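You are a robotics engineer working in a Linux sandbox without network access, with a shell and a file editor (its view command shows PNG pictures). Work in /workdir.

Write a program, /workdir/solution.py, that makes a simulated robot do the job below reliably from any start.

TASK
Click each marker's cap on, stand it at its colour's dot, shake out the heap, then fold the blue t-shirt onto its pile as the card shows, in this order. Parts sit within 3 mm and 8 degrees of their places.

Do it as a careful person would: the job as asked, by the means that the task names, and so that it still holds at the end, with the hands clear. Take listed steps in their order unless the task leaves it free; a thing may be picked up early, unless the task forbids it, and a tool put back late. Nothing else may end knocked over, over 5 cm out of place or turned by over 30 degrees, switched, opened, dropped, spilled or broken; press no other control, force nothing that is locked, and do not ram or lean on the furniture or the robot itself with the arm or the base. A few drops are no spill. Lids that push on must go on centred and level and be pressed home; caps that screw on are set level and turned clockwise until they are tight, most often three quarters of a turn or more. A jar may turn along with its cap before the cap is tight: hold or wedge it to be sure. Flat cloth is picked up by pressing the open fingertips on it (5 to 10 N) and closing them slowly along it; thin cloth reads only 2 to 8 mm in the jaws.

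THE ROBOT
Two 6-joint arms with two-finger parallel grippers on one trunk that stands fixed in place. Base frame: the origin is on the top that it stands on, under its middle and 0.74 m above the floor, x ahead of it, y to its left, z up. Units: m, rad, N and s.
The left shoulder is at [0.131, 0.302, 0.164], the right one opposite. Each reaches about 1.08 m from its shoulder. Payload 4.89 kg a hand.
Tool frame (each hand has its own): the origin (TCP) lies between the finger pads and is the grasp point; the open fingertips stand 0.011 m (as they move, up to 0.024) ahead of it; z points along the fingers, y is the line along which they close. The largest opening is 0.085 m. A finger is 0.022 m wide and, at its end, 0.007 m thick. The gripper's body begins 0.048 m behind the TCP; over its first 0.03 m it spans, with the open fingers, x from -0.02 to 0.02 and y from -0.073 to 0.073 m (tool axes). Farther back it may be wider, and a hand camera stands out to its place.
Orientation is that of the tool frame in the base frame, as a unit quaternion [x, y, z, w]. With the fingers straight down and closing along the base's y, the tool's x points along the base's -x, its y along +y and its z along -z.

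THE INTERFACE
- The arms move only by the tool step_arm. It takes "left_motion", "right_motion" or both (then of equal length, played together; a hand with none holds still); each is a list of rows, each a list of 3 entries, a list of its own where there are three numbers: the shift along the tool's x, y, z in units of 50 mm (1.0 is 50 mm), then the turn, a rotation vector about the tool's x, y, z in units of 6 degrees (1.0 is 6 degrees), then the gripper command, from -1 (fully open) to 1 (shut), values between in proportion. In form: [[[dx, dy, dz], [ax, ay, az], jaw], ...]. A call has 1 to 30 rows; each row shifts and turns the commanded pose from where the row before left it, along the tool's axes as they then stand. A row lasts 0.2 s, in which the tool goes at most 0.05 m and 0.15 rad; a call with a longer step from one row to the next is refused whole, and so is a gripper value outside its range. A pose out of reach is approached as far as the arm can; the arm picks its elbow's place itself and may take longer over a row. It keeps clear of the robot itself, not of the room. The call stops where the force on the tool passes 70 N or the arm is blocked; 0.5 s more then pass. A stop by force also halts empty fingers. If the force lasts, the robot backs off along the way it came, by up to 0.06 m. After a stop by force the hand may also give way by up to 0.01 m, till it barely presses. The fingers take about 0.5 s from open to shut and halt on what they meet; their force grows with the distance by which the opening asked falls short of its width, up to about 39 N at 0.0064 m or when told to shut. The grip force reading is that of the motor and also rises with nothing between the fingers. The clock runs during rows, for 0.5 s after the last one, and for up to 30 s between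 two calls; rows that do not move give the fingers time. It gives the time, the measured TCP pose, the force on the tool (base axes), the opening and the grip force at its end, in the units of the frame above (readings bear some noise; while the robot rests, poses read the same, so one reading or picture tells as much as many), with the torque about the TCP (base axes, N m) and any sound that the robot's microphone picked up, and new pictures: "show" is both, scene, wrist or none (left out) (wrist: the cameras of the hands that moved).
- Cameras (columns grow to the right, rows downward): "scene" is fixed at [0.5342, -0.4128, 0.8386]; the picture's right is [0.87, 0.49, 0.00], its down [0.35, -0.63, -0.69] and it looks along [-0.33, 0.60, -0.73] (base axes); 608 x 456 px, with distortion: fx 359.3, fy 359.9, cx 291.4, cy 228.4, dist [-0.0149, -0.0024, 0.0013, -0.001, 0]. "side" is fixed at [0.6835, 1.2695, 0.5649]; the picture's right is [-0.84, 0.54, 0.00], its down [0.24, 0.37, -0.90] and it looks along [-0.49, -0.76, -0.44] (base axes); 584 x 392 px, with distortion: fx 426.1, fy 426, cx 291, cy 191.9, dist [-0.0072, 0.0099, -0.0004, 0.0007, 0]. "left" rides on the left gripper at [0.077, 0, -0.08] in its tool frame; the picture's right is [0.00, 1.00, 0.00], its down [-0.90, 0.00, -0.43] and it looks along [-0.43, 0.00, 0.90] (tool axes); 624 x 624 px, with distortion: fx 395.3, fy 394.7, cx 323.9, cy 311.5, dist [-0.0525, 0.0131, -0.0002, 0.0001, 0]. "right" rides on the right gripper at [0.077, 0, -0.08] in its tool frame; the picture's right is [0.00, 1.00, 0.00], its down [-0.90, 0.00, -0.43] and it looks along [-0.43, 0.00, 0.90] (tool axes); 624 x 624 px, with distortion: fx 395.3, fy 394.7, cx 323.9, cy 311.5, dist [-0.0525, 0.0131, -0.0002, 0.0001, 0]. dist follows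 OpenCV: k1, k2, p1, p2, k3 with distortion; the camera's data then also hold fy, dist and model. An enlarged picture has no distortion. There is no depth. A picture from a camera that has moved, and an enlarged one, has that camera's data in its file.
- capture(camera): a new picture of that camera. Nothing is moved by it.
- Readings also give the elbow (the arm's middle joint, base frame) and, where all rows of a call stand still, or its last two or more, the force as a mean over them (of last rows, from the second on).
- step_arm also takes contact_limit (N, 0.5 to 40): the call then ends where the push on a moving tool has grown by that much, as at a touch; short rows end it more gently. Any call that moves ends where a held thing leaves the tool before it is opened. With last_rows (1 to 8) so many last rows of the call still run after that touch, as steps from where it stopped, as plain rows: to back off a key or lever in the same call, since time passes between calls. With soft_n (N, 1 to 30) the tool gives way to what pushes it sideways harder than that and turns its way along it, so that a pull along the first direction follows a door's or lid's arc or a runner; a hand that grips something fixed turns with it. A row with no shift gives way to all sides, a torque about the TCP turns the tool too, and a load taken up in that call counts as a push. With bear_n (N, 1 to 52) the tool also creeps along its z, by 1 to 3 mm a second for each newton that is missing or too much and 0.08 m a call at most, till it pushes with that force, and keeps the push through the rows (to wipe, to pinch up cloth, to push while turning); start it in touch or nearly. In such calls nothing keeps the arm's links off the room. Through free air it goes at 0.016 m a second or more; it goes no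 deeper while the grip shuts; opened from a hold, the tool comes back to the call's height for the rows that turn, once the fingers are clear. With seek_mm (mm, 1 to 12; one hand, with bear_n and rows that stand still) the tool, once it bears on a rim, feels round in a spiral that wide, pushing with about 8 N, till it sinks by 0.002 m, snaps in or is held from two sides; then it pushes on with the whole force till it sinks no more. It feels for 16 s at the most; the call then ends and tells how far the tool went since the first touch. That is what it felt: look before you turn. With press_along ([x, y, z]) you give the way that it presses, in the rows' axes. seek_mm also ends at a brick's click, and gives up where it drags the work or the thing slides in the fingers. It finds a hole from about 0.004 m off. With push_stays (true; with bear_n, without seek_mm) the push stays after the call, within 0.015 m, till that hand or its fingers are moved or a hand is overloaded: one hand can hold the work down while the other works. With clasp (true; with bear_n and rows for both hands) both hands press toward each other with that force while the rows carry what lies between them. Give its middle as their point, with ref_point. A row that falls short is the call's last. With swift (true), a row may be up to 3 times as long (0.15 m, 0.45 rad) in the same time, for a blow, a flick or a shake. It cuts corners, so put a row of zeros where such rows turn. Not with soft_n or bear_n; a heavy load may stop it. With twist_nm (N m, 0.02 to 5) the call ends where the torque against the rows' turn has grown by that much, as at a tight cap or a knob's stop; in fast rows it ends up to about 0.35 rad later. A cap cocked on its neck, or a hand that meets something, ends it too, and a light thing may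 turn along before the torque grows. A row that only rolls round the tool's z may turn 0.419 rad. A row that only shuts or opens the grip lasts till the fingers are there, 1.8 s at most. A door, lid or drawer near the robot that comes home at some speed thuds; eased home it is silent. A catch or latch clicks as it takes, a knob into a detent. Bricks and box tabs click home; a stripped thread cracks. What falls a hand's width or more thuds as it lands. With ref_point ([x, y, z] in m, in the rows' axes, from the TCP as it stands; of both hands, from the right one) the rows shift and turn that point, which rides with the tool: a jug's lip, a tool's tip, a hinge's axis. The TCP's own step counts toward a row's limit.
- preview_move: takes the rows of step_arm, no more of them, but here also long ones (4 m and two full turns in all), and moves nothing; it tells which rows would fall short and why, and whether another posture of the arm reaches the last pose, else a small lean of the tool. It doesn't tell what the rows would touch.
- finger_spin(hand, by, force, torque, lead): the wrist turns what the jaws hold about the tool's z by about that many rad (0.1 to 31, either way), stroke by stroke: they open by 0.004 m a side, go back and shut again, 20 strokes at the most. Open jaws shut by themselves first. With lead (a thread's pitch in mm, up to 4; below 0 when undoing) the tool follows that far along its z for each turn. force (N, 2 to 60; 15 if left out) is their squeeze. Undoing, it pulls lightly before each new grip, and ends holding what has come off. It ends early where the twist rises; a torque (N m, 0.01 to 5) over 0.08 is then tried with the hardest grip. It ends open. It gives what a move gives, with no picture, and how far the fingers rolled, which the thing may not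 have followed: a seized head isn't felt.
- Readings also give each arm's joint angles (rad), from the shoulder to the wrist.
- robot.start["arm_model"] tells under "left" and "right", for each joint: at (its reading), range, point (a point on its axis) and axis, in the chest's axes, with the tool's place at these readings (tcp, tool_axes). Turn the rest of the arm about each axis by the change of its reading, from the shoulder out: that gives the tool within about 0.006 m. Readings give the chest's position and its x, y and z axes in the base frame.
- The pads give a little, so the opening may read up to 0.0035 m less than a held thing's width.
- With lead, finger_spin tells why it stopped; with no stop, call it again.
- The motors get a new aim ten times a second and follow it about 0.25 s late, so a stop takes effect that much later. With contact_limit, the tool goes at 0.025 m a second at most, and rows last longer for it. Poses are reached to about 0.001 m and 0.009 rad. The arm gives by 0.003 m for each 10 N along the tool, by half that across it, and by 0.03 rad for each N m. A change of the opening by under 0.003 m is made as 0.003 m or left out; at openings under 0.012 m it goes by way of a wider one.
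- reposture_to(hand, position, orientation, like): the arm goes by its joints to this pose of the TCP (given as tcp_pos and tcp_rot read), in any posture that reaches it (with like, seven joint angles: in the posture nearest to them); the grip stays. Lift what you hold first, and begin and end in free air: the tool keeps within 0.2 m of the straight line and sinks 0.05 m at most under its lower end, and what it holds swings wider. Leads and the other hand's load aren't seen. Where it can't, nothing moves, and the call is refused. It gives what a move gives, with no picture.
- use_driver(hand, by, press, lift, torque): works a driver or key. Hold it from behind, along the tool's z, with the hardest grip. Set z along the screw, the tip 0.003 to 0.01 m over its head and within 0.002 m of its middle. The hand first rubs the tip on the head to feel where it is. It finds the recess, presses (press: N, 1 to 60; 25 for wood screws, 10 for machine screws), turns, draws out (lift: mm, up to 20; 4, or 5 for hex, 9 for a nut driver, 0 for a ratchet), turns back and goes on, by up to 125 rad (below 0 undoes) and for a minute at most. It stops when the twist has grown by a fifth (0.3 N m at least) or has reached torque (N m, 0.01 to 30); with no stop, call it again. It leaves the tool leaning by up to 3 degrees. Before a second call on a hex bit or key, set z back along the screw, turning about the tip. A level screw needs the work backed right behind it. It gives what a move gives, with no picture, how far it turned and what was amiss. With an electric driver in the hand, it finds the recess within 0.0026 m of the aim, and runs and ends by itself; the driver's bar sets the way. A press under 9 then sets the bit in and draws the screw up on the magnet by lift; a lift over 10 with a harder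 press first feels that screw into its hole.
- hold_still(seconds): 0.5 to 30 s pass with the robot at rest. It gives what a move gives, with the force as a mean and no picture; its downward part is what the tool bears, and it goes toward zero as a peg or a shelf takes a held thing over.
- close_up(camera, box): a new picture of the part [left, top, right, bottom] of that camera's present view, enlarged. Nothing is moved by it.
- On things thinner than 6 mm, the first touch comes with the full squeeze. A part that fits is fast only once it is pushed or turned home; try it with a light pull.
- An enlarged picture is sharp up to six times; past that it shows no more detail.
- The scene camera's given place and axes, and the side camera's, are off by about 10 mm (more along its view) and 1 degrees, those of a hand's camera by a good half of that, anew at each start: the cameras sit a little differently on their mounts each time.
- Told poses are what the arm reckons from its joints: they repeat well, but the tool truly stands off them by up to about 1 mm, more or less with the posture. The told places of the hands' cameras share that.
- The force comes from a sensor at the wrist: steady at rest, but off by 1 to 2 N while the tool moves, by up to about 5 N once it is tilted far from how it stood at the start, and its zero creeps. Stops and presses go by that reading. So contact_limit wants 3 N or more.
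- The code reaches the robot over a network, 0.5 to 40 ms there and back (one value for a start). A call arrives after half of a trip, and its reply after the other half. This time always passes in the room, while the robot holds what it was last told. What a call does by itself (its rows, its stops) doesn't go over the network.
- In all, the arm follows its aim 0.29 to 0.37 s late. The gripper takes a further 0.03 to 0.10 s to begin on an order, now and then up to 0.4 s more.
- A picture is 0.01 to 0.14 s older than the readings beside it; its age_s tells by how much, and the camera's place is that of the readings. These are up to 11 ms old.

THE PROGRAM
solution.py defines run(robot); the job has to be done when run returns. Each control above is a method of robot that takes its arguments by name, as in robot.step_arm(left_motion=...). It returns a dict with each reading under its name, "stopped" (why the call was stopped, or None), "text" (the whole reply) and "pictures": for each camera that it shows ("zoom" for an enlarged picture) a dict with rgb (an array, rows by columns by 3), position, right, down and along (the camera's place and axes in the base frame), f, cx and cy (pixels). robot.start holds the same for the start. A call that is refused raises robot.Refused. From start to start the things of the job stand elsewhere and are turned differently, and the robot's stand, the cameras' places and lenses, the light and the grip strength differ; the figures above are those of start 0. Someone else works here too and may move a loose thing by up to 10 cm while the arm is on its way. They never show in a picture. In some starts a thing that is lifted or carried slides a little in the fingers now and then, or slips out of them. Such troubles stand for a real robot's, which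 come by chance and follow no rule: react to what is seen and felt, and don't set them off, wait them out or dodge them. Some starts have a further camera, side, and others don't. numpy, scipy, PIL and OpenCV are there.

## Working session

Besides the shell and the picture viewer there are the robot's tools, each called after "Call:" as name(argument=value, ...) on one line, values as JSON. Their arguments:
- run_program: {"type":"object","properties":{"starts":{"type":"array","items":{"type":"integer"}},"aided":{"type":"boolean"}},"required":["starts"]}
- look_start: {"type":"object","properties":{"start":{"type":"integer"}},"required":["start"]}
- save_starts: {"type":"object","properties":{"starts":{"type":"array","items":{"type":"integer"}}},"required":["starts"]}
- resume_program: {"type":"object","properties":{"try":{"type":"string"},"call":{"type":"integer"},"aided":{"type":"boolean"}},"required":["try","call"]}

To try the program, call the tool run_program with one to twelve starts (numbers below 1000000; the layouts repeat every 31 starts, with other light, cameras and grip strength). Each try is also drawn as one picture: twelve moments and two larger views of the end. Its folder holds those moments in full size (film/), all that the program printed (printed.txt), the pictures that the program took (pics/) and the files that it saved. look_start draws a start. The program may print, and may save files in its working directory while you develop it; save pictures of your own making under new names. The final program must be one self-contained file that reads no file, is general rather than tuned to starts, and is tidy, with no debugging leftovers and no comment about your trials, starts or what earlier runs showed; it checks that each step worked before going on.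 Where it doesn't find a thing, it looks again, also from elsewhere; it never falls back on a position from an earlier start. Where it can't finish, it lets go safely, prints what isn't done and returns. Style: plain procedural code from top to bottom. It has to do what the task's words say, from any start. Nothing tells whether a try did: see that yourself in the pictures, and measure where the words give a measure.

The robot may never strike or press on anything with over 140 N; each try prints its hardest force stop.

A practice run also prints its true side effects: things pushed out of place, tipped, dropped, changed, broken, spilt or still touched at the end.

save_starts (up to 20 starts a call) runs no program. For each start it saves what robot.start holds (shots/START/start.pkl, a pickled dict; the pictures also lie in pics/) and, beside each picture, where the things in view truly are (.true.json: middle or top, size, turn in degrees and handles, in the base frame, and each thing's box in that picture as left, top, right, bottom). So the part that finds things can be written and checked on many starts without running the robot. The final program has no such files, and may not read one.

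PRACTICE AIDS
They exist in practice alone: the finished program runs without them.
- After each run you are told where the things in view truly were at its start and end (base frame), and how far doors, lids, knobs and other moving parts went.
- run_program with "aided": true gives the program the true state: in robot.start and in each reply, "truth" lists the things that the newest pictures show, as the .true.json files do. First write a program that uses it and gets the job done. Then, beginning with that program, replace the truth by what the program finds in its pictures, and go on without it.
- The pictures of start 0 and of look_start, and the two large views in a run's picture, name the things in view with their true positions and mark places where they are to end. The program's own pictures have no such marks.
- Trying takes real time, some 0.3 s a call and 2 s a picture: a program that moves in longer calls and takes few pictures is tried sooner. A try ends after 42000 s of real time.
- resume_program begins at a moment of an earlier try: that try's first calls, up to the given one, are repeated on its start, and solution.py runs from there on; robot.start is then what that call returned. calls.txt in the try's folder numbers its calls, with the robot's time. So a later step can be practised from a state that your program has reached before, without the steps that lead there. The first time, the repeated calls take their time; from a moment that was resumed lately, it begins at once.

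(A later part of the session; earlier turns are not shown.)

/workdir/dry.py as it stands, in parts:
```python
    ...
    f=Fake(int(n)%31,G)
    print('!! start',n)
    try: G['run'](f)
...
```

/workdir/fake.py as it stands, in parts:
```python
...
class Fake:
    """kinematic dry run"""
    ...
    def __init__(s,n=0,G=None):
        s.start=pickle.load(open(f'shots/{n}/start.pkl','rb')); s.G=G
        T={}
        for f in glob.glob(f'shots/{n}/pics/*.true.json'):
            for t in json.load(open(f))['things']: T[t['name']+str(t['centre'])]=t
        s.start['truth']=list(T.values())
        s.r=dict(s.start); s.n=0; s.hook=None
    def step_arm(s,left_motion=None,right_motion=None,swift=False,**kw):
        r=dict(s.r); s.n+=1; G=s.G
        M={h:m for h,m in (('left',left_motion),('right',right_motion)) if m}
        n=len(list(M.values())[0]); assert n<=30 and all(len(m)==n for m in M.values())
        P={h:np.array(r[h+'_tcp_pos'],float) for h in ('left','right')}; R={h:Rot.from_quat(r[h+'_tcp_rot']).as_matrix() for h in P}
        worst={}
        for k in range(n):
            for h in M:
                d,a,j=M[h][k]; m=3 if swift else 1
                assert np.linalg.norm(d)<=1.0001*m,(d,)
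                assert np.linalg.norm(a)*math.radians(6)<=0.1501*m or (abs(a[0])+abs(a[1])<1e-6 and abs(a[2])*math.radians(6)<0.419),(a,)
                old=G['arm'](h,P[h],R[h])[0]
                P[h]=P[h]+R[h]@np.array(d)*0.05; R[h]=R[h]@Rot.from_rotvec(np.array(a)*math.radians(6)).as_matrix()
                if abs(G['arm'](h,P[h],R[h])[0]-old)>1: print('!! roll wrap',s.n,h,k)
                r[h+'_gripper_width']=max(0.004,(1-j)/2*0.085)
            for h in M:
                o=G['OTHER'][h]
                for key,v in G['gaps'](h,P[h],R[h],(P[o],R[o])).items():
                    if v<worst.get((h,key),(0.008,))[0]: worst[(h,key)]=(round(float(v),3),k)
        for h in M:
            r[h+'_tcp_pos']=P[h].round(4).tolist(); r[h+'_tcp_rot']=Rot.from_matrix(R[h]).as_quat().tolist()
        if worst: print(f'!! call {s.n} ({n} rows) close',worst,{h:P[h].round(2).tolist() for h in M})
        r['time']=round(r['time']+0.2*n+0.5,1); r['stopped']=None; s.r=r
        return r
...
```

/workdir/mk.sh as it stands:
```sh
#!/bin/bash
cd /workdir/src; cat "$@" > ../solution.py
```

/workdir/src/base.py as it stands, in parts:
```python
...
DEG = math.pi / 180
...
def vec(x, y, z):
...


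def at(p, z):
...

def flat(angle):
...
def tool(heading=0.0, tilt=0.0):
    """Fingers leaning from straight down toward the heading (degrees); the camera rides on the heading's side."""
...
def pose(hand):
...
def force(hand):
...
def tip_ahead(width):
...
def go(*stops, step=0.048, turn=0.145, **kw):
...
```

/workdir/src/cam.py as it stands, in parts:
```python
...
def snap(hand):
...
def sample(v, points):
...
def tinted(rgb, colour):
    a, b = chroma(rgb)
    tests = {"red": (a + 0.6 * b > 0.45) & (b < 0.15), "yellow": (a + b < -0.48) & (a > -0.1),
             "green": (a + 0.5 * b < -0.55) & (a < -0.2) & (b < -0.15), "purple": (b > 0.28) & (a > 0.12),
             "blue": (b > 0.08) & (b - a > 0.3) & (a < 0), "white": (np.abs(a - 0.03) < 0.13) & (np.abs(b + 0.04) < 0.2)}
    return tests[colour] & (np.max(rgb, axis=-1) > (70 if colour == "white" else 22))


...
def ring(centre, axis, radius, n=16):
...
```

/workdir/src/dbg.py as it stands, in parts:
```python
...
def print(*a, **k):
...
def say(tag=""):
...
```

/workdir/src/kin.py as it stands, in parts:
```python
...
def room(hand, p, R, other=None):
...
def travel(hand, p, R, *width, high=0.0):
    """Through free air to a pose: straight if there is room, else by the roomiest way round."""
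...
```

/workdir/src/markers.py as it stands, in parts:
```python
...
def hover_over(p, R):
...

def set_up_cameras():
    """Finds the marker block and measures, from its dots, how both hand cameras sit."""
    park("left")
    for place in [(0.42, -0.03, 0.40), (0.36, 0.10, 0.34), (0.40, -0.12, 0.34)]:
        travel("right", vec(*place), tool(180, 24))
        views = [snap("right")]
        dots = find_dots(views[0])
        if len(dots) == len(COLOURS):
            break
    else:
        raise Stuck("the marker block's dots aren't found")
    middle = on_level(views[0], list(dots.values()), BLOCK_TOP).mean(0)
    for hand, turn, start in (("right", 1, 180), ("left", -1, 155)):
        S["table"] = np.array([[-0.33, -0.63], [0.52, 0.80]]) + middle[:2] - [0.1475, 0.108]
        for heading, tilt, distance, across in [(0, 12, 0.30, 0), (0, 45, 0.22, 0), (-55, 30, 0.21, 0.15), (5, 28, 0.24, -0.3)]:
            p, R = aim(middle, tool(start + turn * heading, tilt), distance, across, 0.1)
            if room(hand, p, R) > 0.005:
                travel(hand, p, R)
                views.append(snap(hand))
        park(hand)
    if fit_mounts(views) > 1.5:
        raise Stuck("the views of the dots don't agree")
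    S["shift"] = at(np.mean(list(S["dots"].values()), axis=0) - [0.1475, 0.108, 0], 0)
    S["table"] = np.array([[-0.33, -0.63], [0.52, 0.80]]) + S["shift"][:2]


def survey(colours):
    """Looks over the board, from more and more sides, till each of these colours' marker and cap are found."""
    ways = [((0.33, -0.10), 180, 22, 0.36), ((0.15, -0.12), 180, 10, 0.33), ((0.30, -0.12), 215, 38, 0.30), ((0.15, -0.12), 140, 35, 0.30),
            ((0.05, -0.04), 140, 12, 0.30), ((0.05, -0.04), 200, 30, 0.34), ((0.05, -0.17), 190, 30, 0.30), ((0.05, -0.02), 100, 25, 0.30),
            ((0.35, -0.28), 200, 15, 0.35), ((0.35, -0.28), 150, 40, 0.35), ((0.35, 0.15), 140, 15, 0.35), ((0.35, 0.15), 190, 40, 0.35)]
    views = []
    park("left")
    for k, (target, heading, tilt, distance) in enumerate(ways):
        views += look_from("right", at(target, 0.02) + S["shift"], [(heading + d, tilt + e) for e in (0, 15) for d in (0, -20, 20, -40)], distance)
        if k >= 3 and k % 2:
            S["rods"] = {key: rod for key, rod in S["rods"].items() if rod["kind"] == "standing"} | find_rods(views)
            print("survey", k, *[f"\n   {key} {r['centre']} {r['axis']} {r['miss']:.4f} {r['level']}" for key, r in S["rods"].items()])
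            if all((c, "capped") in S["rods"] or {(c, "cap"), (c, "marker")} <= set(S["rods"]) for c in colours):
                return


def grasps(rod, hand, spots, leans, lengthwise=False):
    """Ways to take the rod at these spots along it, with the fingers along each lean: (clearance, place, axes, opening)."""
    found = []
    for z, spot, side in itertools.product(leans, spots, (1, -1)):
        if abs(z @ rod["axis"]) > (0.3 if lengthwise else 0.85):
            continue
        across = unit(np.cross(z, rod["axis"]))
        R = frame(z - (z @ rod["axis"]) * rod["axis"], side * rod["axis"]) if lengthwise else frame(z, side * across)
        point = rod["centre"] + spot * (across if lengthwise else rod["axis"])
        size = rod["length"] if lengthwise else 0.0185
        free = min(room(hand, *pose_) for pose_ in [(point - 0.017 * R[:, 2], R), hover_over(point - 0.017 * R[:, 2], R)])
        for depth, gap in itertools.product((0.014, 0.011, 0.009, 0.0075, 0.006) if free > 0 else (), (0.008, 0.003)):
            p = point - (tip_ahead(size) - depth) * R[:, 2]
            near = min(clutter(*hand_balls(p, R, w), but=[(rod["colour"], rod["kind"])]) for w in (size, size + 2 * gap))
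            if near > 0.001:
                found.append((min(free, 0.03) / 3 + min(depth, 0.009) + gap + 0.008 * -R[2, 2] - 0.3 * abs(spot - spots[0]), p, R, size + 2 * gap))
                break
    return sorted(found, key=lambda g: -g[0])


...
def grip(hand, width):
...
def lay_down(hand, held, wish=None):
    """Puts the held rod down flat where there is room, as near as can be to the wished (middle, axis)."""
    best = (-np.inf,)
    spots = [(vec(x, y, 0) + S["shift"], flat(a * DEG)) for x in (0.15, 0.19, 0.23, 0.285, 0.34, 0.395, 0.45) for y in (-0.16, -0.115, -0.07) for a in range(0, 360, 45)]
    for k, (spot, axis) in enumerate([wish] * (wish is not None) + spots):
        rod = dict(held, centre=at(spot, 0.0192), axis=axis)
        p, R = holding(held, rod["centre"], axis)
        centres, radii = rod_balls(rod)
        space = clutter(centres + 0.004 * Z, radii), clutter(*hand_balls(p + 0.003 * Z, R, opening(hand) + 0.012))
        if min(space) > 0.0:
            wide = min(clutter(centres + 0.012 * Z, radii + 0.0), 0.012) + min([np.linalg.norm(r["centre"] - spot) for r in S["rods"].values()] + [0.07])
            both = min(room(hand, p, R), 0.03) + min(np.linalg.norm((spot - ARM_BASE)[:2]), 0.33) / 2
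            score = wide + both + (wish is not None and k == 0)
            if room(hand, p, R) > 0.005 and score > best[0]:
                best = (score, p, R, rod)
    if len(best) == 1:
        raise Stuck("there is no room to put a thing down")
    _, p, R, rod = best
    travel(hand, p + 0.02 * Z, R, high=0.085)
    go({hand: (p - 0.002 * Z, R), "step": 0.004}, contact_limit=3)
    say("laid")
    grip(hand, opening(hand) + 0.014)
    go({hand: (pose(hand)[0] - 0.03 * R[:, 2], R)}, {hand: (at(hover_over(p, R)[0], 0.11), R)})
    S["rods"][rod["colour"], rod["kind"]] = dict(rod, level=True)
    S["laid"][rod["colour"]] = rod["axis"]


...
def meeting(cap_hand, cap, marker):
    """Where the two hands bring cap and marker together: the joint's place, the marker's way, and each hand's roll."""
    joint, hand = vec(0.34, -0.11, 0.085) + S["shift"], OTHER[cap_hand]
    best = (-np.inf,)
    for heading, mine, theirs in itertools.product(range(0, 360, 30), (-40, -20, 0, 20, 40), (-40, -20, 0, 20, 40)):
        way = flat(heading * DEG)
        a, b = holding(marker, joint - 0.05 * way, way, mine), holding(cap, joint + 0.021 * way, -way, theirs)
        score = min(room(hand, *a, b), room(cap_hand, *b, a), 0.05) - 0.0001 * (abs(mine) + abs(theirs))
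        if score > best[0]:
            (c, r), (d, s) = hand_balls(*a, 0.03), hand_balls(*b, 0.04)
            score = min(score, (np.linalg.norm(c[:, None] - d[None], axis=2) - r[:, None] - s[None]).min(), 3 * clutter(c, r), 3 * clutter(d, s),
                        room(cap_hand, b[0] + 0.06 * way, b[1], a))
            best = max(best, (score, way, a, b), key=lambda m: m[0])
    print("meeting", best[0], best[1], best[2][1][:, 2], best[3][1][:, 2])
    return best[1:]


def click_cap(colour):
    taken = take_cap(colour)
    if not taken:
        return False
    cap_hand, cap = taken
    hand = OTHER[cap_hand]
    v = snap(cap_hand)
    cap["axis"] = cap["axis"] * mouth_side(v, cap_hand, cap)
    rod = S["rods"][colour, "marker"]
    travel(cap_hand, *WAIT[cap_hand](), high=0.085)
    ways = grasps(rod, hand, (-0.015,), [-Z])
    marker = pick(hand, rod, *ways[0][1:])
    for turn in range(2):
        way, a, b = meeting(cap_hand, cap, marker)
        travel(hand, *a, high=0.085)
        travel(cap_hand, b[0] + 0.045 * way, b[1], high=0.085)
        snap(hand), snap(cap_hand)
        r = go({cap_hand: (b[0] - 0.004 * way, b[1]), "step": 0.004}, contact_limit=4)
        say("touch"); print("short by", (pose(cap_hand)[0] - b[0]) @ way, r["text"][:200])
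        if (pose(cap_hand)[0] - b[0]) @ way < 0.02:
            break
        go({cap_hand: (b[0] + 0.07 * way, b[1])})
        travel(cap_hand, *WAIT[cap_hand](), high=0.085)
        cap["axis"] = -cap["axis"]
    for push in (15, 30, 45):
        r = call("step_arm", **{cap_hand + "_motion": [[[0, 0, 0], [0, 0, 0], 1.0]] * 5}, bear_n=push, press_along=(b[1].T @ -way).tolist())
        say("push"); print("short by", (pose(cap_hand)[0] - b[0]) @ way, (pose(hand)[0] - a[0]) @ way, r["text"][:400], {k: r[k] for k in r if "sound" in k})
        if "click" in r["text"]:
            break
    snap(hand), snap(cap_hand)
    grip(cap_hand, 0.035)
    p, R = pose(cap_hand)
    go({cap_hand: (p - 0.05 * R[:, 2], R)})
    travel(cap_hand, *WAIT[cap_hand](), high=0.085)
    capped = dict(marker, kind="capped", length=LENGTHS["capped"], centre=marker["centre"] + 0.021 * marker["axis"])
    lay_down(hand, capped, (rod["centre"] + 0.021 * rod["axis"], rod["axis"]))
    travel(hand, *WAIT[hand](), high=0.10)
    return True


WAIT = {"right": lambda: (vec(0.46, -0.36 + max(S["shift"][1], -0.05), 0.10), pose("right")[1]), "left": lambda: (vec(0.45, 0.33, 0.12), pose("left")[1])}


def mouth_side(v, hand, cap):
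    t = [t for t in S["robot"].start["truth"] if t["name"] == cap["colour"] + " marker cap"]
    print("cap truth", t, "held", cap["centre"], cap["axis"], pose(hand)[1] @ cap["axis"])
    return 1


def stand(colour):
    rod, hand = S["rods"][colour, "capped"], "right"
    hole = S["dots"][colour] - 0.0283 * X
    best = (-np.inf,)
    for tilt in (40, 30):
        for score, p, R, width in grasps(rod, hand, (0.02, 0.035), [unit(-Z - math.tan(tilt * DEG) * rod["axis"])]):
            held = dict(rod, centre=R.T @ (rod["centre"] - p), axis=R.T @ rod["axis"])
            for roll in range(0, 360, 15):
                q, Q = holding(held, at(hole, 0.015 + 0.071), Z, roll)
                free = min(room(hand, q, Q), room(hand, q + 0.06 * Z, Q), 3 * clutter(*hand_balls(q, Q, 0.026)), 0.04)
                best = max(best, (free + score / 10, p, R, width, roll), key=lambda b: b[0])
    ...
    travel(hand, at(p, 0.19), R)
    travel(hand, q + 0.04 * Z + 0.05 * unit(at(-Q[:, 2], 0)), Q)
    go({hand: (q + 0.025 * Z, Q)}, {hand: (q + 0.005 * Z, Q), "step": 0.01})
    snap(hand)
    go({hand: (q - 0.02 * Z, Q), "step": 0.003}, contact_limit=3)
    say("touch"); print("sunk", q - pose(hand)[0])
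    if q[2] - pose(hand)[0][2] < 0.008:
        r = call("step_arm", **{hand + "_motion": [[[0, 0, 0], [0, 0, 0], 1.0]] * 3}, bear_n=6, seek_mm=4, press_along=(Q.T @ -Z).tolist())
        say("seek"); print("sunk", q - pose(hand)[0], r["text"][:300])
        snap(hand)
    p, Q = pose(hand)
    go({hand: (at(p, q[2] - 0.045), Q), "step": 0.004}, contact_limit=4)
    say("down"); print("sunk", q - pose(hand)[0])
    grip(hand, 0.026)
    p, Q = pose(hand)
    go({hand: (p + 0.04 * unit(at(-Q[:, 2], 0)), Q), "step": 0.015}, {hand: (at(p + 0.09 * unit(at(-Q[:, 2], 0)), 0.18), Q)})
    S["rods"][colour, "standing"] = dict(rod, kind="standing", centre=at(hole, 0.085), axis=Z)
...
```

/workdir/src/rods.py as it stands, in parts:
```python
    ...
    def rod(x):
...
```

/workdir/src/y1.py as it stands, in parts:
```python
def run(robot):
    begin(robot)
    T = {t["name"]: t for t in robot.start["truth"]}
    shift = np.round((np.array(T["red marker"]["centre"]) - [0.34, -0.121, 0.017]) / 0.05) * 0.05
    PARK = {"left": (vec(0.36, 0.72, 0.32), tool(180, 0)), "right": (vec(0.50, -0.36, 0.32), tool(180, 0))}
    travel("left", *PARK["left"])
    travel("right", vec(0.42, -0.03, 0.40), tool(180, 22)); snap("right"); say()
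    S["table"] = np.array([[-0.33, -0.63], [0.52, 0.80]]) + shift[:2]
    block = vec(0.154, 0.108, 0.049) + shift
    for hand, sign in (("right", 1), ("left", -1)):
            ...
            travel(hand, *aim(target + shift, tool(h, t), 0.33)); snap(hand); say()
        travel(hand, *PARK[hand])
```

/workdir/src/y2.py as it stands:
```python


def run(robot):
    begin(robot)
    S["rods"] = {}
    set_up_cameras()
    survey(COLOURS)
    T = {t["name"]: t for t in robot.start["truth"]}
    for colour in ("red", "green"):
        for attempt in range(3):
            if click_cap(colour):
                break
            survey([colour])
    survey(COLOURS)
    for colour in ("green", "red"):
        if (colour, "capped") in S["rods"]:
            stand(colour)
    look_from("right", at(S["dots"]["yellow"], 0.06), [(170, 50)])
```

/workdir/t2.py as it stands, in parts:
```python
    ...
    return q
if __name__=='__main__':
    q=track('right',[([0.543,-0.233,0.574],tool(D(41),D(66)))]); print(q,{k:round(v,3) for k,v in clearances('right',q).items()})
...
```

```bash
cd /workdir; python3 - <<'EOF'
s=open('src/markers.py').read()
s=s.replace('''        way = flat(heading * DEG)
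        a, b =''','''        way = flat(heading * DEG)
        if way[1] * (1 if hand == "left" else -1) > 0.01:
            continue
        a, b =''')
s=s.replace('''WAIT = {"right": lambda: (vec(0.46, -0.36 + max(S["shift"][1], -0.05), 0.10), pose("right")[1]), "left": lambda: (vec(0.45, 0.33, 0.12), pose("left")[1])}
''','''def step_aside(hand):
    travel(hand, vec(0.48, -0.36, 0.10) + at(S["shift"], 0).clip(0, 0.05) if hand == "right" else vec(0.48, 0.33, 0.10), tool(180, 0), high=0.085)
''').replace('travel(cap_hand, *WAIT[cap_hand](), high=0.085)','step_aside(cap_hand)').replace('travel(hand, *WAIT[hand](), high=0.10)','step_aside(hand)')
open('src/markers.py','w').write(s)
s=open('fake.py').read()
s=s.replace("r[h+'_gripper_width']=max(0.004,(1-j)/2*0.085)","r[h+'_gripper_width']=max(s.thick,(1-j)/2*0.085)").replace("s.n=0; s.hook=None","s.n=0; s.hook=None; s.thick=0.0188").replace("r['stopped']=None; s.r=r","r['stopped']=None; r['text']='click'; s.r=r")
open('fake.py','w').write(s)
EOF
cat > drym.py <<'EOF'
import sys, os, numpy as np, traceback, time, math
from fake import Fake
np.set_printoptions(precision=3,suppress=True,linewidth=200)
def patch(G,f,seed):
    S=G['S']; T={t['name']:t for t in f.start['truth']}; rng=np.random.default_rng(seed)
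    sh=np.round((np.array(T["red marker"]["centre"]) - [0.34, -0.121, 0.017]) / 0.05) * 0.05
    def setup():
        S['shift']=sh; S['table']=np.array([[-0.33, -0.63], [0.52, 0.80]]) + sh[:2]
        S['dots']={c:np.array([0.1475,0.048+0.04*k,0.049])+sh for k,c in enumerate(G['COLOURS'])}
        G['park']('left'); G['park']('right')
        for k,c in enumerate(G['COLOURS']):
            S['rods'][c,'marker']=dict(colour=c,kind='marker',length=0.1,level=True,centre=np.array(T[c+' marker']['centre'])-[0,0.016,0],axis=G['Y'].copy())
            t=T.get(c+' marker cap')
            a=-G['Z'] if t['tilt']==0 else G['flat'](rng.uniform(0,6.28))
            S['rods'][c,'cap']=dict(colour=c,kind='cap',length=0.042,level=t['tilt'] in (0,90,91),centre=np.array(t['centre']),axis=a)
    G['set_up_cameras']=setup
    G['find_rods']=lambda views: dict(S['rods'])
    G['refit']=lambda v,rod: rod
    G['mouth_side']=lambda v,h,cap: (1 if cap['axis'][2]>0.3 else -1) if abs(cap['axis'][2])>0.3 and False else rng.choice([1,-1])
if __name__=='__main__':
  for n in sys.argv[1:]:
    os.environ['START']=n
    G={}
    exec(open('solution.py').read(),G)
    f=Fake(int(n)%31,G); patch(G,f,int(n))
    print('!! start',n); t=time.time()
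    try: G['run'](f)
    except Exception as e: print('!!',repr(e),[l.split('line')[1] for l in traceback.format_exc().splitlines() if 'File' in l][1:])
    print('!! time',f.r['time'],round(time.time()-t))
EOF
sed -i 's/for colour in ("red", "green"):/for colour in COLOURS:/; s/for colour in ("green", "red"):/for colour in COLOURS[::-1]:/' src/y2.py
./mk.sh base.py kin.py cam.py dbg.py rods.py markers.py y2.py; python3 drym.py 7 21 25 9 | grep '!!' | cut -c1-200
```

```text
!! start 7
!! KeyError('miss') [' 779, in run', ' 551, in survey']
!! time 11.9 0
!! start 21
!! KeyError('miss') [' 779, in run', ' 551, in survey']
!! time 11.5 0
!! start 25
!! KeyError('miss') [' 779, in run', ' 551, in survey']
!! time 11.7 0
!! start 9
!! KeyError('miss') [' 779, in run', ' 551, in survey']
!! time 12.3 0
```

```bash
cd /workdir; sed -i "s/level=True,centre/level=True,miss=0,centre/; s/length=0.042,/length=0.042,miss=0,/" drym.py; python3 drym.py 7 21 25 9 | grep '!!' | cut -c1-200
```

```text
!! start 7
!! IndexError('tuple index out of range') [' 789, in run', ' 749, in stand']
!! time 209.6 4
!! start 21
!! IndexError('list index out of range') [' 783, in run', ' 699, in click_cap']
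!! time 24.7 1
!! start 25
!! IndexError('list index out of range') [' 783, in run', ' 699, in click_cap']
!! time 24.7 1
!! start 9
!! call 33 (6 rows) close {('left', 'mast'): (0.001, 5)} {'left': [0.02, 0.09, 0.03]}
!! call 34 (1 rows) close {('left', 'mast'): (0.001, 0)} {'left': [0.02, 0.09, 0.03]}
!! call 35 (3 rows) close {('left', 'mast'): (0.001, 0)} {'left': [0.02, 0.09, 0.09]}
!! call 82 (30 rows) close {('right', 'side wall'): (0.007, 29)} {'right': [0.14, -0.06, 0.08]}
!! call 83 (9 rows) close {('right', 'side wall'): (0.001, 7)} {'right': [0.15, -0.07, 0.05]}
!! call 86 (3 rows) close {('right', 'side wall'): (-0.017, 2)} {'right': [0.15, -0.07, 0.11]}
!! call 88 (16 rows) close {('right', 'side wall'): (-0.024, 0)} {'right': [0.45, 0.0, 0.27]}
!! IndexError('tuple index out of range') [' 789, in run', ' 749, in stand']
!! time 250.2 6
```

```bash
cd /workdir; python3 - <<'EOF'
s=open('src/markers.py').read()
s=s.replace('''        for depth, gap in itertools.product((0.014, 0.011, 0.009, 0.0075, 0.006) if free > 0 else (), (0.008, 0.003)):
            p = point - (tip_ahead(size) - depth) * R[:, 2]
''','''        slant = abs(R[:, 2] @ rod["axis"])
        for depth, gap in itertools.product((0.016, 0.012, 0.009, 0.0078, 0.0068) if free > 0.004 else (), (0.008, 0.003)):
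            p = point - (tip_ahead(size) - 0.0036 - (depth - 0.0036 - 0.0074 * slant) / math.sqrt(1 - slant ** 2)) * R[:, 2]
''')
s=s.replace('''vec(0.48, -0.36, 0.10) + at(S["shift"], 0).clip(0, 0.05) if''','''vec(0.47, -0.39, 0.10) + S["shift"] if''')
s=s.replace('''both = min(room(hand, p, R), 0.03) +''','''free = min(room(hand, p, R), room(hand, at(hover_over(p, R)[0], 0.11), R))
            both = min(free, 0.03) +''').replace('if room(hand, p, R) > 0.005 and score','if free > 0.005 and score')
open('src/markers.py','w').write(s)
EOF
./mk.sh base.py kin.py cam.py dbg.py rods.py markers.py y2.py; python3 drym.py 7 21 25 9 | grep '!!' | cut -c1-200
```

```text
!! start 7
!! time 292.3 5
!! start 21
!! call 131 (5 rows) close {('right', 'limits'): (-0.013, 3), ('right', 'itself'): (0.002, 3)} {'right': [0.15, -0.03, 0.18]}
!! time 336.8 5
!! start 25
!! Stuck("the purple cap can't be reached") [' 785, in run', ' 691, in click_cap', ' 668, in take_cap']
!! time 177.2 4
!! start 9
!! call 31 (19 rows) close {('right', 'mast'): (-0.011, 15), ('right', 'other arm'): (-0.004, 15)} {'right': [0.01, 0.1, 0.1]}
!! call 32 (3 rows) close {('right', 'mast'): (0.007, 0)} {'right': [0.01, 0.1, 0.05]}
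!! Stuck('the right arm finds no free way') [' 785, in run', ' 699, in click_cap', ' 731, in step_aside', ' 227, in travel']
!! time 74.1 2
```

Call:
run_program(starts=[7,8], aided=true)

```text
start 7: the program crashed; ended at 129 s after 79 calls; force stops 0; side effects: marker yellow cap is still touched; picture: runs/010_start7/film.png
truly, at the start (base frame, m): red marker middle [0.34, -0.121, 0.017], turned 105.0 degrees; yellow marker middle [0.45, -0.121, 0.017], turned 105.0 degrees; green marker middle [0.285, -0.121, 0.017], turned 105.0 degrees; purple marker middle [0.395, -0.121, 0.017], turned 105.0 degrees; red marker cap middle [0.171, -0.009, 0.019], turned 131.0 degrees; yellow marker cap middle [0.152, -0.053, 0.019], turned 152.0 degrees; green marker cap middle [0.177, -0.137, 0.019], turned -172.0 degrees; purple marker cap middle [0.119, -0.176, 0.019], turned -58.0 degrees; blue t-shirt middle [0.072, 0.946, -0.005], its own corners (two of the hem, then the upper outer ends) [[0.066, 0.865, -0.038], [0.049, 0.942, -0.039], [0.171, 0.96, -0.039], [-0.002, 0.887, -0.037]], the middle of its top edge [0.126, 1.037, -0.038], 17% lying open; folded blue t-shirt middle [0.35, 0.081, 0.04], turned 91.0 degrees; folded blue t-shirt middle [0.342, 0.076, 0.019], turned 89.0 degrees; class board middle [0.285, -0.002, 0.011], turned 90.0 degrees; marker block middle [0.127, 0.108, 0.029], turned 90.0 degrees
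truly, at the end (base frame, m): red marker middle [0.341, -0.12, 0.018], turned -90.0 degrees; yellow marker middle [0.45, -0.121, 0.017], turned 104.0 degrees; green marker middle [0.285, -0.121, 0.017], turned 104.0 degrees; purple marker middle [0.395, -0.121, 0.017], turned 104.0 degrees; red marker cap middle [0.341, -0.065, 0.019], turned -180.0 degrees; yellow marker cap middle [0.472, -0.388, 0.083], turned 92.0 degrees; green marker cap middle [0.177, -0.14, 0.019], turned -73.0 degrees; purple marker cap middle [0.118, -0.178, 0.019], turned -147.0 degrees; blue t-shirt middle [0.072, 0.946, -0.005], its own corners (two of the hem, then the upper outer ends) [[0.066, 0.865, -0.038], [0.049, 0.942, -0.039], [0.171, 0.96, -0.039], [-0.002, 0.887, -0.037]], the middle of its top edge [0.126, 1.037, -0.038], 17% lying open; class board middle [0.285, -0.002, 0.011], turned 90.0 degrees; folded blue t-shirt middle [0.35, 0.081, 0.04], turned 91.0 degrees; folded blue t-shirt middle [0.342, 0.076, 0.019], turned 89.0 degrees; marker block middle [0.127, 0.108, 0.029], turned 90.0 degrees
Traceback (most recent call last):
  File "solution.py", line 785, in run
    if click_cap(colour):
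       ~~~~~~~~~^^^^^^^^
  File "solution.py", line 703, in click_cap
    way, a, b = meeting(cap_hand, cap, marker)
                ~~~~~~~^^^^^^^^^^^^^^^^^^^^^^^
  File "solution.py", line 679, in meeting
    a, b = holding(marker, joint - 0.05 * way, way, mine), holding(cap, joint + 0.021 * way, -way, theirs)
           ~~~~~~~^^^^^^^^^^^^^^^^^^^^^^^^^^^^^^^^^^^^^^^
  File "solution.py", line 618, in holding
    mine = frame(held["axis"], Z if abs(held["axis"][2]) < 0.99 else X)
                 ~~~~^^^^^^^^
TypeError: 'NoneType' object is not subscriptable

start 8: the program crashed; ended at 233 s after 138 calls; force stops 0; side effects: none; picture: runs/010_start8/film.png
truly, at the start (base frame, m): red marker middle [0.34, -0.021, 0.017], turned 104.0 degrees; yellow marker middle [0.45, -0.021, 0.017], turned 104.0 degrees; green marker middle [0.285, -0.021, 0.017], turned 104.0 degrees; purple marker middle [0.395, -0.021, 0.017], turned 104.0 degrees; red marker cap middle [0.195, -0.006, 0.019], turned 179.0 degrees; yellow marker cap middle [0.107, 0.014, 0.019], turned -2.0 degrees; green marker cap middle [0.231, -0.048, 0.019], turned 180.0 degrees; purple marker cap middle [0.062, -0.045, 0.01], turned 178.0 degrees; blue t-shirt middle [-0.023, 1.049, -0.005], its own corners (two of the hem, then the upper outer ends) [[-0.032, 0.969, -0.038], [-0.046, 1.046, -0.039], [0.077, 1.06, -0.039], [-0.099, 0.993, -0.037]], the middle of its top edge [0.035, 1.139, -0.038], 17% lying open; folded blue t-shirt middle [0.35, 0.181, 0.04], turned 91.0 degrees; folded blue t-shirt middle [0.342, 0.176, 0.019], turned 89.0 degrees; class board middle [0.285, 0.098, 0.011], turned 90.0 degrees; marker block middle [0.127, 0.208, 0.029], turned 90.0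 degrees
truly, at the end (base frame, m): red marker middle [0.34, -0.022, 0.018], turned -171.0 degrees; yellow marker middle [0.45, -0.02, 0.018], turned -90.0 degrees; green marker middle [0.287, -0.02, 0.018], turned -90.0 degrees; purple marker middle [0.395, -0.021, 0.017], turned 103.0 degrees; red marker cap middle [0.34, 0.034, 0.018], turned 0.0 degrees; yellow marker cap middle [0.45, 0.036, 0.019], turned -180.0 degrees; green marker cap middle [0.287, 0.035, 0.019], turned 180.0 degrees; purple marker cap middle [0.062, -0.045, 0.01], turned 178.0 degrees; blue t-shirt middle [-0.023, 1.049, -0.005], its own corners (two of the hem, then the upper outer ends) [[-0.032, 0.969, -0.038], [-0.046, 1.046, -0.039], [0.077, 1.06, -0.039], [-0.099, 0.993, -0.037]], the middle of its top edge [0.035, 1.139, -0.038], 17% lying open; folded blue t-shirt middle [0.35, 0.181, 0.04], turned 91.0 degrees; folded blue t-shirt middle [0.342, 0.176, 0.019], turned 89.0 degrees; class board middle [0.285, 0.098, 0.011], turned 90.0 degrees; marker block middle [0.127, 0.208, 0.029], turned 90.0 degrees
Traceback (most recent call last):
  File "solution.py", line 785, in run
    if click_cap(colour):
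       ~~~~~~~~~^^^^^^^^
  File "solution.py", line 691, in click_cap
    taken = take_cap(colour)
  File "solution.py", line 668, in take_cap
    raise Stuck(f"the {colour} cap can't be reached")
<run_path>.Stuck: the purple cap can't be reached
```

```bash
cd /workdir; grep -v "^   (" runs/010_start7/log.txt | cut -c1-260 | head -90
```

```text
survey 3 
pick right red cap moved [ 0.001 -0.001  0.   ] z [ 0.  0. -1.] x [-0.673  0.74   0.   ] 0.0345
[lifted] t=48.4 wall=54 | l [0.34, 0.72, 0.32] F[-0.3, 0.0, -0.1] w0.0852 | r [0.172, -0.009, 0.086] F[1.0, 0.3, -0.2] w0.0188
cap truth [{'name': 'red marker cap', 'centre': [0.171, -0.009, 0.019], 'size': [0.019, 0.019, 0.042], 'yaw': 131.0, 'tilt': 90, 'foot_top_z': [0.009, 0.028]}] held [-0.    -0.     0.016] [ 1.    -0.005  0.002] [-0.674  0.738  0.001]
pick left red marker moved [ 0. -0.  0.] z [ 0.  0. -1.] x [-0.004  1.     0.   ] 0.0345
[lifted] t=62.8 wall=71 | l [0.34, -0.152, 0.085] F[-0.5, 0.3, -0.5] w0.0188 | r [0.471, -0.39, 0.098] F[-0.2, -0.3, -0.6] w0.0188
meeting 0.03154422516169157 [-0.866 -0.5    0.   ] [ 0.323 -0.556 -0.766] [-0.319  0.558 -0.766]
stopped: stopped in row 5 (right hand): the force on the tool changed by as much as was asked; the commanded pose now lies on the row's line, as far along as the tool got
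[touch] t=73.0 wall=85 | l [0.391, -0.067, 0.099] F[0.8, 1.1, -1.0] w0.0188 | r [0.299, -0.145, 0.097] F[-1.6, -1.9, 0.4] w0.0188
short by 0.03264975122582611 time: 73.0
left_tcp_pos: [0.3911, -0.067, 0.0986]
left_tcp_rot: [-0.245, 0.908, -0.328, 0.092]
left_contact_force: [0.8, 1.1, -1.0]
left_wrist_torque: [0.01, -0.05, -0.07]
left_gripper_width: 0.0188
l
meeting 0.03158116579975001 [-0.5   -0.866  0.   ] [ 0.557 -0.32  -0.766] [-0.558  0.319 -0.766]
stopped: stopped in row 13 (right hand): the force on the tool changed by as much as was asked; the commanded pose now lies on the row's line, as far along as the tool got
[touch] t=85.8 wall=102 | l [0.364, -0.047, 0.099] F[1.4, 0.3, -1.7] w0.0188 | r [0.339, -0.133, 0.097] F[-0.9, -1.3, 0.6] w0.0188
short by -0.0009224009585597018 time: 85.8
left_tcp_pos: [0.3636, -0.0474, 0.0987]
left_tcp_rot: [-0.47, 0.814, -0.296, 0.174]
left_contact_force: [1.4, 0.3, -1.7]
left_wrist_torque: [-0.02, 0.01, -0.03]
left_gripper_width: 0.0188
l
[push] t=87.4 wall=104 | l [0.365, -0.045, 0.098] F[5.4, 9.4, -1.9] w0.0188 | r [0.341, -0.13, 0.097] F[-5.4, -10.4, -0.1] w0.0188
short by -0.004297272089156133 -0.003879861954788564 time: 87.4
left_tcp_pos: [0.3651, -0.0447, 0.0983]
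left_tcp_rot: [-0.471, 0.813, -0.294, 0.176]
left_contact_force: [5.4, 9.4, -1.9]
left_mean force: [4.08, 7.0, -1.48]
left_wrist_torque: [0.03, -0.07, 0.02]
left_gripper_width: 0.0188
left_grip_force: 39.8
left_joint angles: [0.84, 0.33, 0.0, 2.316, 3.316, 1.784, 1.817]
left_elbow: [0.1469, 0.3129, 0.566]
right_tcp_pos: [0.3413, -0.1302, 0.0968]
r {}
[push] t=89.0 wall=106 | l [0.367, -0.042, 0.098] F[10.1, 20.4, -1.6] w0.0188 | r [0.344, -0.126, 0.096] F[-10.2, -21.3, 0.4] w0.0188
short by -0.009357783865807679 -0.00750114324689878 time: 89.0
left_tcp_pos: [0.3668, -0.0415, 0.0979]
left_tcp_rot: [-0.473, 0.812, -0.291, 0.179]
left_contact_force: [10.1, 20.4, -1.6]
left_mean force: [8.51, 17.3, -1.34]
left_wrist_torque: [0.09, -0.11, 0.07]
left_gripper_width: 0.0188
left_grip_force: 40.2
left_joint angles: [0.836, 0.328, 0.0, 2.318, 3.314, 1.789, 1.815]
left_elbow: [0.1459, 0.314, 0.566]
right_tcp_pos: [0.3438, -0.1258, 0.095 {}
[push] t=90.6 wall=108 | l [0.367, -0.041, 0.098] F[11.3, 22.8, -0.5] w0.0188 | r [0.349, -0.116, 0.095] F[-11.6, -24.0, -0.8] w0.0188
short by -0.020841242984408967 -0.007947553408412548 time: 90.6
left_tcp_pos: [0.367, -0.0411, 0.0983]
left_tcp_rot: [-0.472, 0.812, -0.291, 0.18]
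left_contact_force: [11.3, 22.8, -0.5]
left_mean force: [10.9, 22.36, -0.85]
left_wrist_torque: [0.12, -0.19, 0.01]
left_gripper_width: 0.0188
left_grip_force: 40.0
left_joint angles: [0.836, 0.326, 0.0, 2.32, 3.313, 1.789, 1.812]
left_elbow: [0.146, 0.3141, 0.5668]
right_tcp_pos: [0.3491, -0.1156, 0.0954 {}
stopped: stopped in row 6 (left hand): the force on the tool changed by as much as was asked; the commanded pose now lies on the row's line, as far along as the tool got
[laid] t=102.5 wall=123 | l [0.341, -0.151, 0.035] F[-0.9, 0.5, 0.2] w0.0188 | r [0.47, -0.39, 0.1] F[0.6, 0.4, -0.3] w0.0356
pick right yellow cap moved [-0.    -0.003  0.   ] z [ 0.  0. -1.] x [ 0.907 -0.42   0.   ] 0.0345
[lifted] t=119.5 wall=139 | l [0.48, 0.33, 0.102] F[-0.4, 0.0, -0.3] w0.0332 | r [0.152, -0.055, 0.085] F[0.9, -0.3, -0.5] w0.0184
cap truth [{'name': 'yellow marker cap', 'centre': [0.152, -0.053, 0.019], 'size': [0.019, 0.019, 0.042], 'yaw': 152.0, 'tilt': 90, 'foot_top_z': [0.009, 0.028]}] held [-0.001  0.     0.016] [-1.     0.002 -0.004] [-0.907  0.42  -0.002]
not there
```

```bash
cd /workdir; grep -i -h "sound\|click\|heard" -r runs/010_start*/log.txt runs/010_start*/calls.txt runs/010_start*/printed.txt | head -5; sed -n 44,58p runs/010_start7/calls.txt | cut -c1-200; grep "short by\|pick\|not there\|laid" runs/010_start8/log.txt | cut -c1-120; ls runs/010_start7/pics/*.png | tail -12 | tr '\n' ' '; python3 tools.py tmp/a.png 4 450 $(ls runs/010_start7/pics/*.png | tail -12)
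```

```text
    if click_cap(colour):
  File "solution.py", line 703, in click_cap
    if click_cap(colour):
  File "solution.py", line 691, in click_cap
44 62.8 s step_arm
45 66.8 s step_arm
46 71.2 s step_arm
47 71.3 s capture
48 71.3 s capture
49 73.0 s step_arm
50 73.8 s step_arm
51 78.2 s step_arm
52 79.8 s step_arm
53 82.3 s step_arm
54 82.3 s capture
55 82.3 s capture
56 85.8 s step_arm
57 87.4 s step_arm
58 89.0 s step_arm
pick right red cap moved [-0.    -0.001  0.   ] z [ 0.  0. -1.] x [-0.235  0.972  0.   ] 0.0345
pick left red marker moved [-0.001 -0.     0.   ] z [ 0.  0. -1.] x [-0.001  1.     0.   ] 0.0345
short by 0.03285937782612397 time: 72.8
short by -0.0015110805834879781 time: 86.4
short by -0.005011080583487981 -0.0035651253684494955 time: 88.0
short by -0.010111080583487975 -0.0072651253684494765 time: 89.7
short by -0.019111080583487983 -0.009565125368449445 time: 91.3
[laid] t=105.2 wall=124 | l [0.341, -0.053, 0.035] F[0.0, -0.3, 0.3] w0.0189 | r [0.472, -0.289, 0.101] F[-0.1, 0.1, 0.6
pick right yellow cap moved [0.001 0.002 0.   ] z [-0.224  0.13  -0.966] x [ 0.65  -0.719 -0.247] 0.0345
pick left yellow marker moved [-0.002 -0.002  0.   ] z [ 0.  0. -1.] x [-0.011  1.     0.   ] 0.0345
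short by 0.011985830926820207 time: 143.1
short by -0.0030141690731798065 -0.005255921601526714 time: 144.7
short by -0.008014169073179811 -0.008555921601526684 time: 146.4
short by -0.013114169073179804 -0.013055921601526688 time: 148.1
[laid] t=157.9 wall=188 | l [0.45, -0.052, 0.035] F[0.1, -0.2, 0.4] w0.0189 | r [0.47, -0.29, 0.102] F[0.3, 0.8, 0.5] w0
pick right green cap moved [-0.003 -0.002  0.   ] z [ 0.  0. -1.] x [-0.248  0.969  0.   ] 0.0345
pick left green marker moved [ 0.    -0.001  0.   ] z [ 0.  0. -1.] x [0.008 1.    0.   ] 0.0345
short by 0.03579681954477984 time: 196.0
short by -0.0009265258100704978 time: 208.0
short by -0.004026525810070496 -0.0040146050868620775 time: 209.6
short by -0.008726525810070496 -0.007414605086862078 time: 211.3
short by -0.013726525810070497 -0.01091460508686208 time: 212.9
[laid] t=227.8 wall=269 | l [0.287, -0.052, 0.035] F[0.1, -0.2, 0.8] w0.0189 | r [0.471, -0.289, 0.1] F[-0.1, 0.7, 0.2] 
runs/010_start7/pics/039_right.png runs/010_start7/pics/045_right.png runs/010_start7/pics/049_left.png runs/010_start7/pics/058_left.png runs/010_start7/pics/059_right.png runs/010_start7/pics/066_left.png runs/010_start7/pics/067_right.png runs/010_start7/pics/073_left.png runs/010_start7/pics/074_right.png runs/010_start7/pics/088_right.png runs/010_start7/pics/093_right.png runs/010_start7/pics/097_left.png 
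```

View /workdir/tmp/a.png

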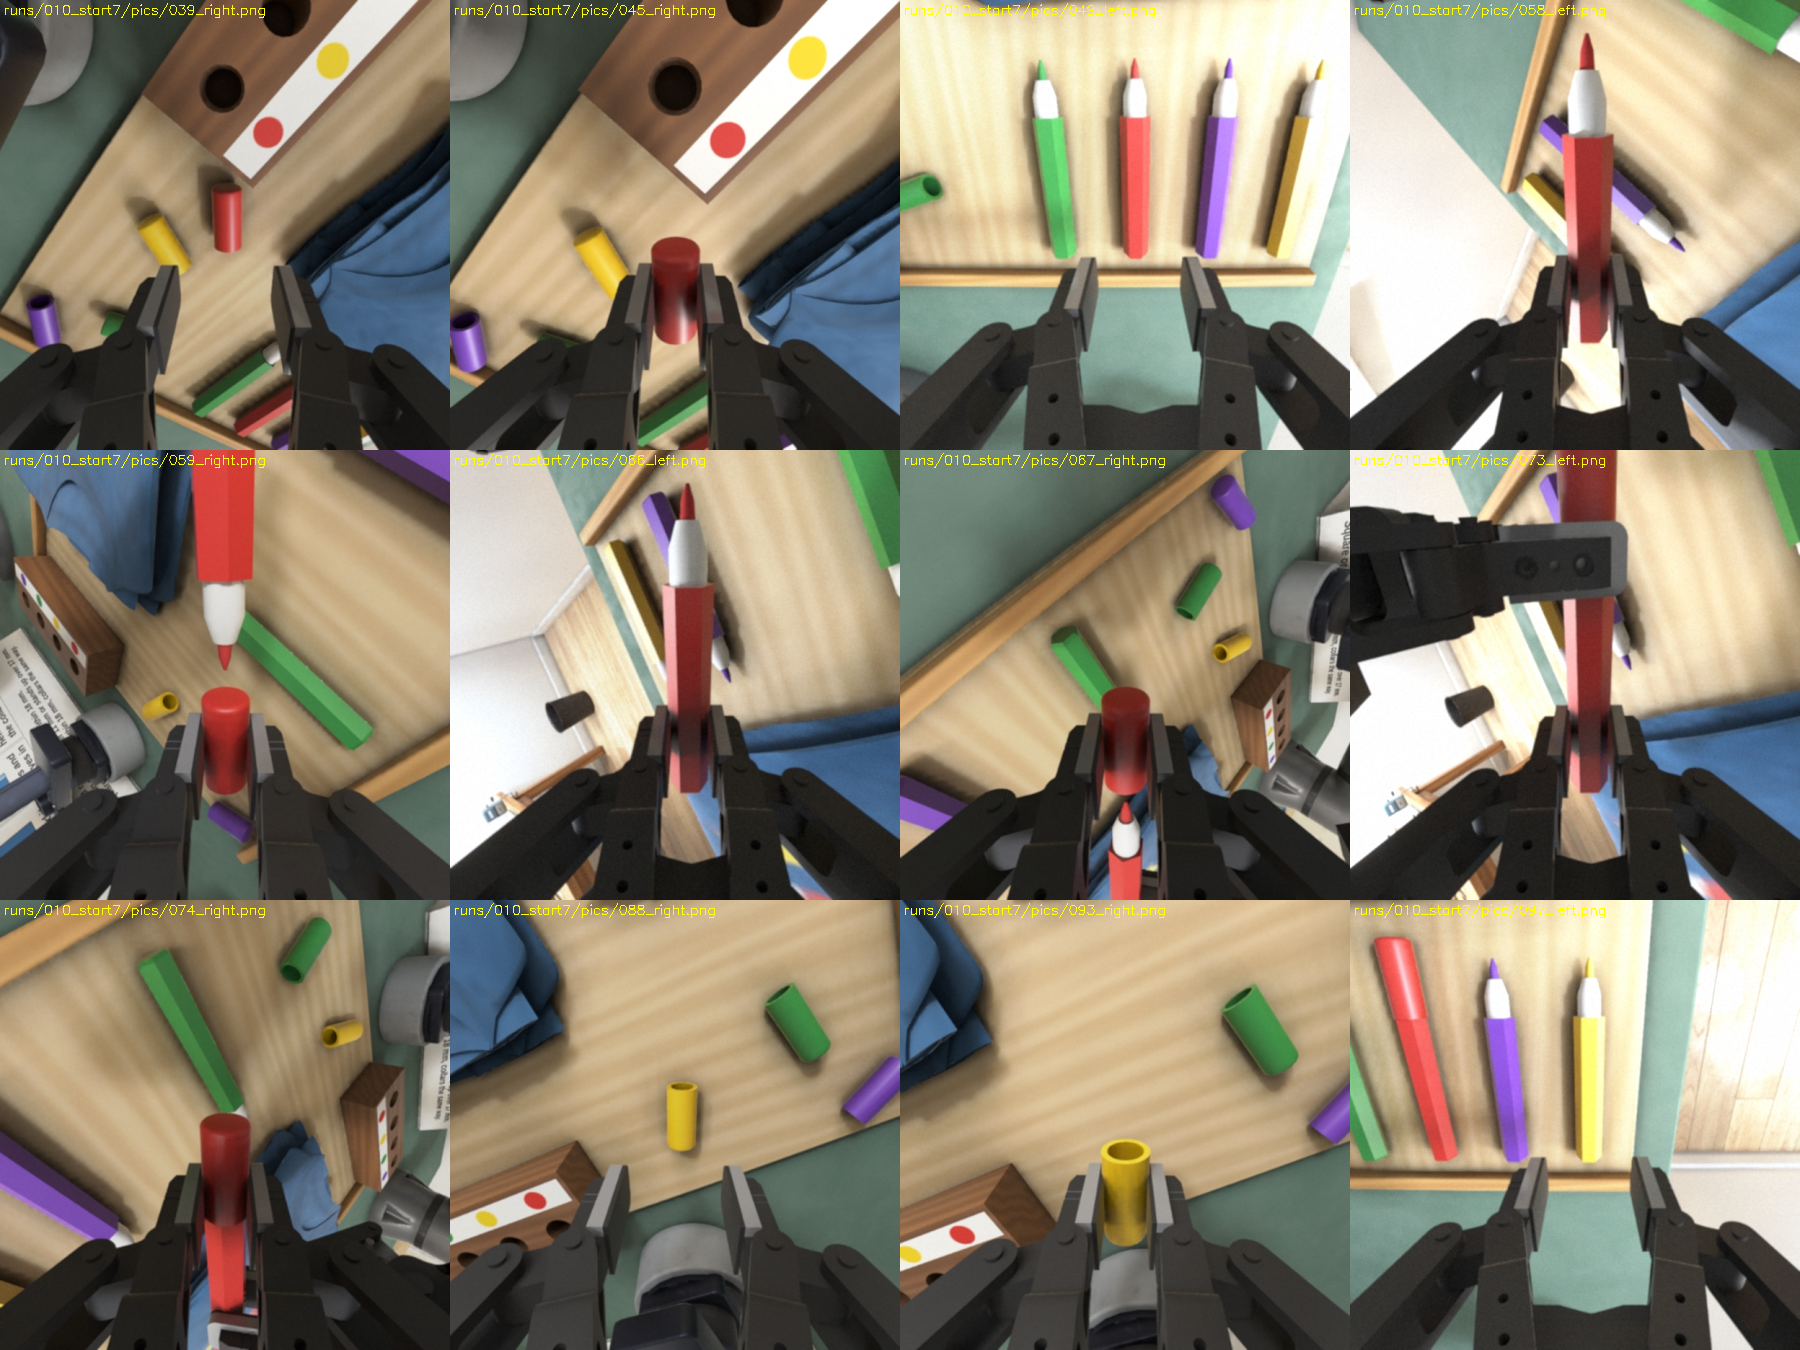

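```bash
cd /workdir; cat >> src/dbg.py <<'EOF'


_call = call


def call(name, **kw):
    r = _call(name, **kw)
    extra = [l for l in r["text"].splitlines() if not _re.match(r"(time|left_|right_|chest|stopped in row)", l)]
    if extra and _LOG:
        print("   ##", name, " | ".join(extra)[:400], [k for k in r if not _re.match(r"(time|left_|right_|chest|stopped|text|pictures|truth)", k)])
    return r
EOF
python3 - <<'EOF'
s=open('/workdir/src/cam.py').read()
s=s.replace('''"yellow": (a + b < -0.48) & (a > -0.1),''','''"yellow": (a + b < np.interp(rgb[..., 1], [180, 235], [-0.48, -0.28])) & (a > -0.1),''')
open('/workdir/src/cam.py','w').write(s)
s=open('/workdir/src/markers.py').read()
a=s.index('    for push in (15, 30, 45):'); b=s.index('    grip(cap_hand, 0.035)')
s=s[:a]+'''    for push in (6, 12, 20, 28):
        r = call("step_arm", **{cap_hand + "_motion": [[[0, 0, 0], [0, 0, 0], 1.0]] * 5}, bear_n=push, press_along=(b[1].T @ -way).tolist())
        say("push"); print("short by", (pose(cap_hand)[0] - b[0]) @ way, (pose(hand)[0] - a[0]) @ way)
        for k in range(8):
            go({cap_hand: (pose(cap_hand)[0] + 0.002 * way, b[1])})
            f = force(cap_hand) @ way
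            print("   pull", round(f, 1), round((pose(cap_hand)[0] - pose(hand)[0] - b[0] + a[0]) @ way, 4))
            if f < -3.5 or (pose(cap_hand)[0] - pose(hand)[0] - b[0] + a[0]) @ way > 0.005:
                break
        if f < -3.5:
            go({cap_hand: (pose(cap_hand)[0] - 0.002 * way, b[1])})
            break
'''+s[b:]
a=s.index('def mouth_side'); b=s.index('def stand(')
s=s[:a]+'''def mouth_side(v, hand, cap):
    """1 if the held cap's axis points to its mouth, else -1: the end that faces the camera is either a plain disc or a ring."""
    p, R = pose(hand)
    centre, axis = p + R @ cap["centre"], R @ cap["axis"]
    side = 1 if axis @ (v["place"] - centre) > 0 else -1
    plain = []
    for slide in np.linspace(-0.004, 0.004, 9):
        end = centre + side * axis * (0.021 + slide)
        disc = sample(v, np.vstack([ring(end, axis, r) for r in (0.002, 0.004, 0.0055, 0.007)]))
        beyond = sample(v, ring(end + side * axis * 0.003, axis, 0.0091))
        plain.append((tinted(disc, cap["colour"]).mean(), tinted(beyond, cap["colour"]).mean(), np.log(disc.max(1) + 6).std()))
    print("mouth", side, *[f"{a:.2f}/{b:.2f}/{c:.3f}" for a, b, c in plain])
    return -side if min([c for a, b, c in plain if a > 0.95 and b < 0.7] + [1]) < 0.06 else side


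'''+s[b:]
s=s.replace("    way, a, b = meeting(cap_hand, cap, marker)\n    travel(hand","XX").replace('''    for turn in range(2):
''','''    assert marker
    for turn in range(2):
''').replace("        snap(hand), snap(cap_hand)\n","").replace(', r["text"][:200])',')').replace(', r["text"][:300])',')')
open('/workdir/src/markers.py','w').write(s)
EOF
sed -i 's/    for colour in COLOURS:/    for colour in COLOURS[:3]:/' src/y2.py; ./mk.sh base.py kin.py cam.py dbg.py rods.py markers.py y2.py
```

```text
(no output)
```

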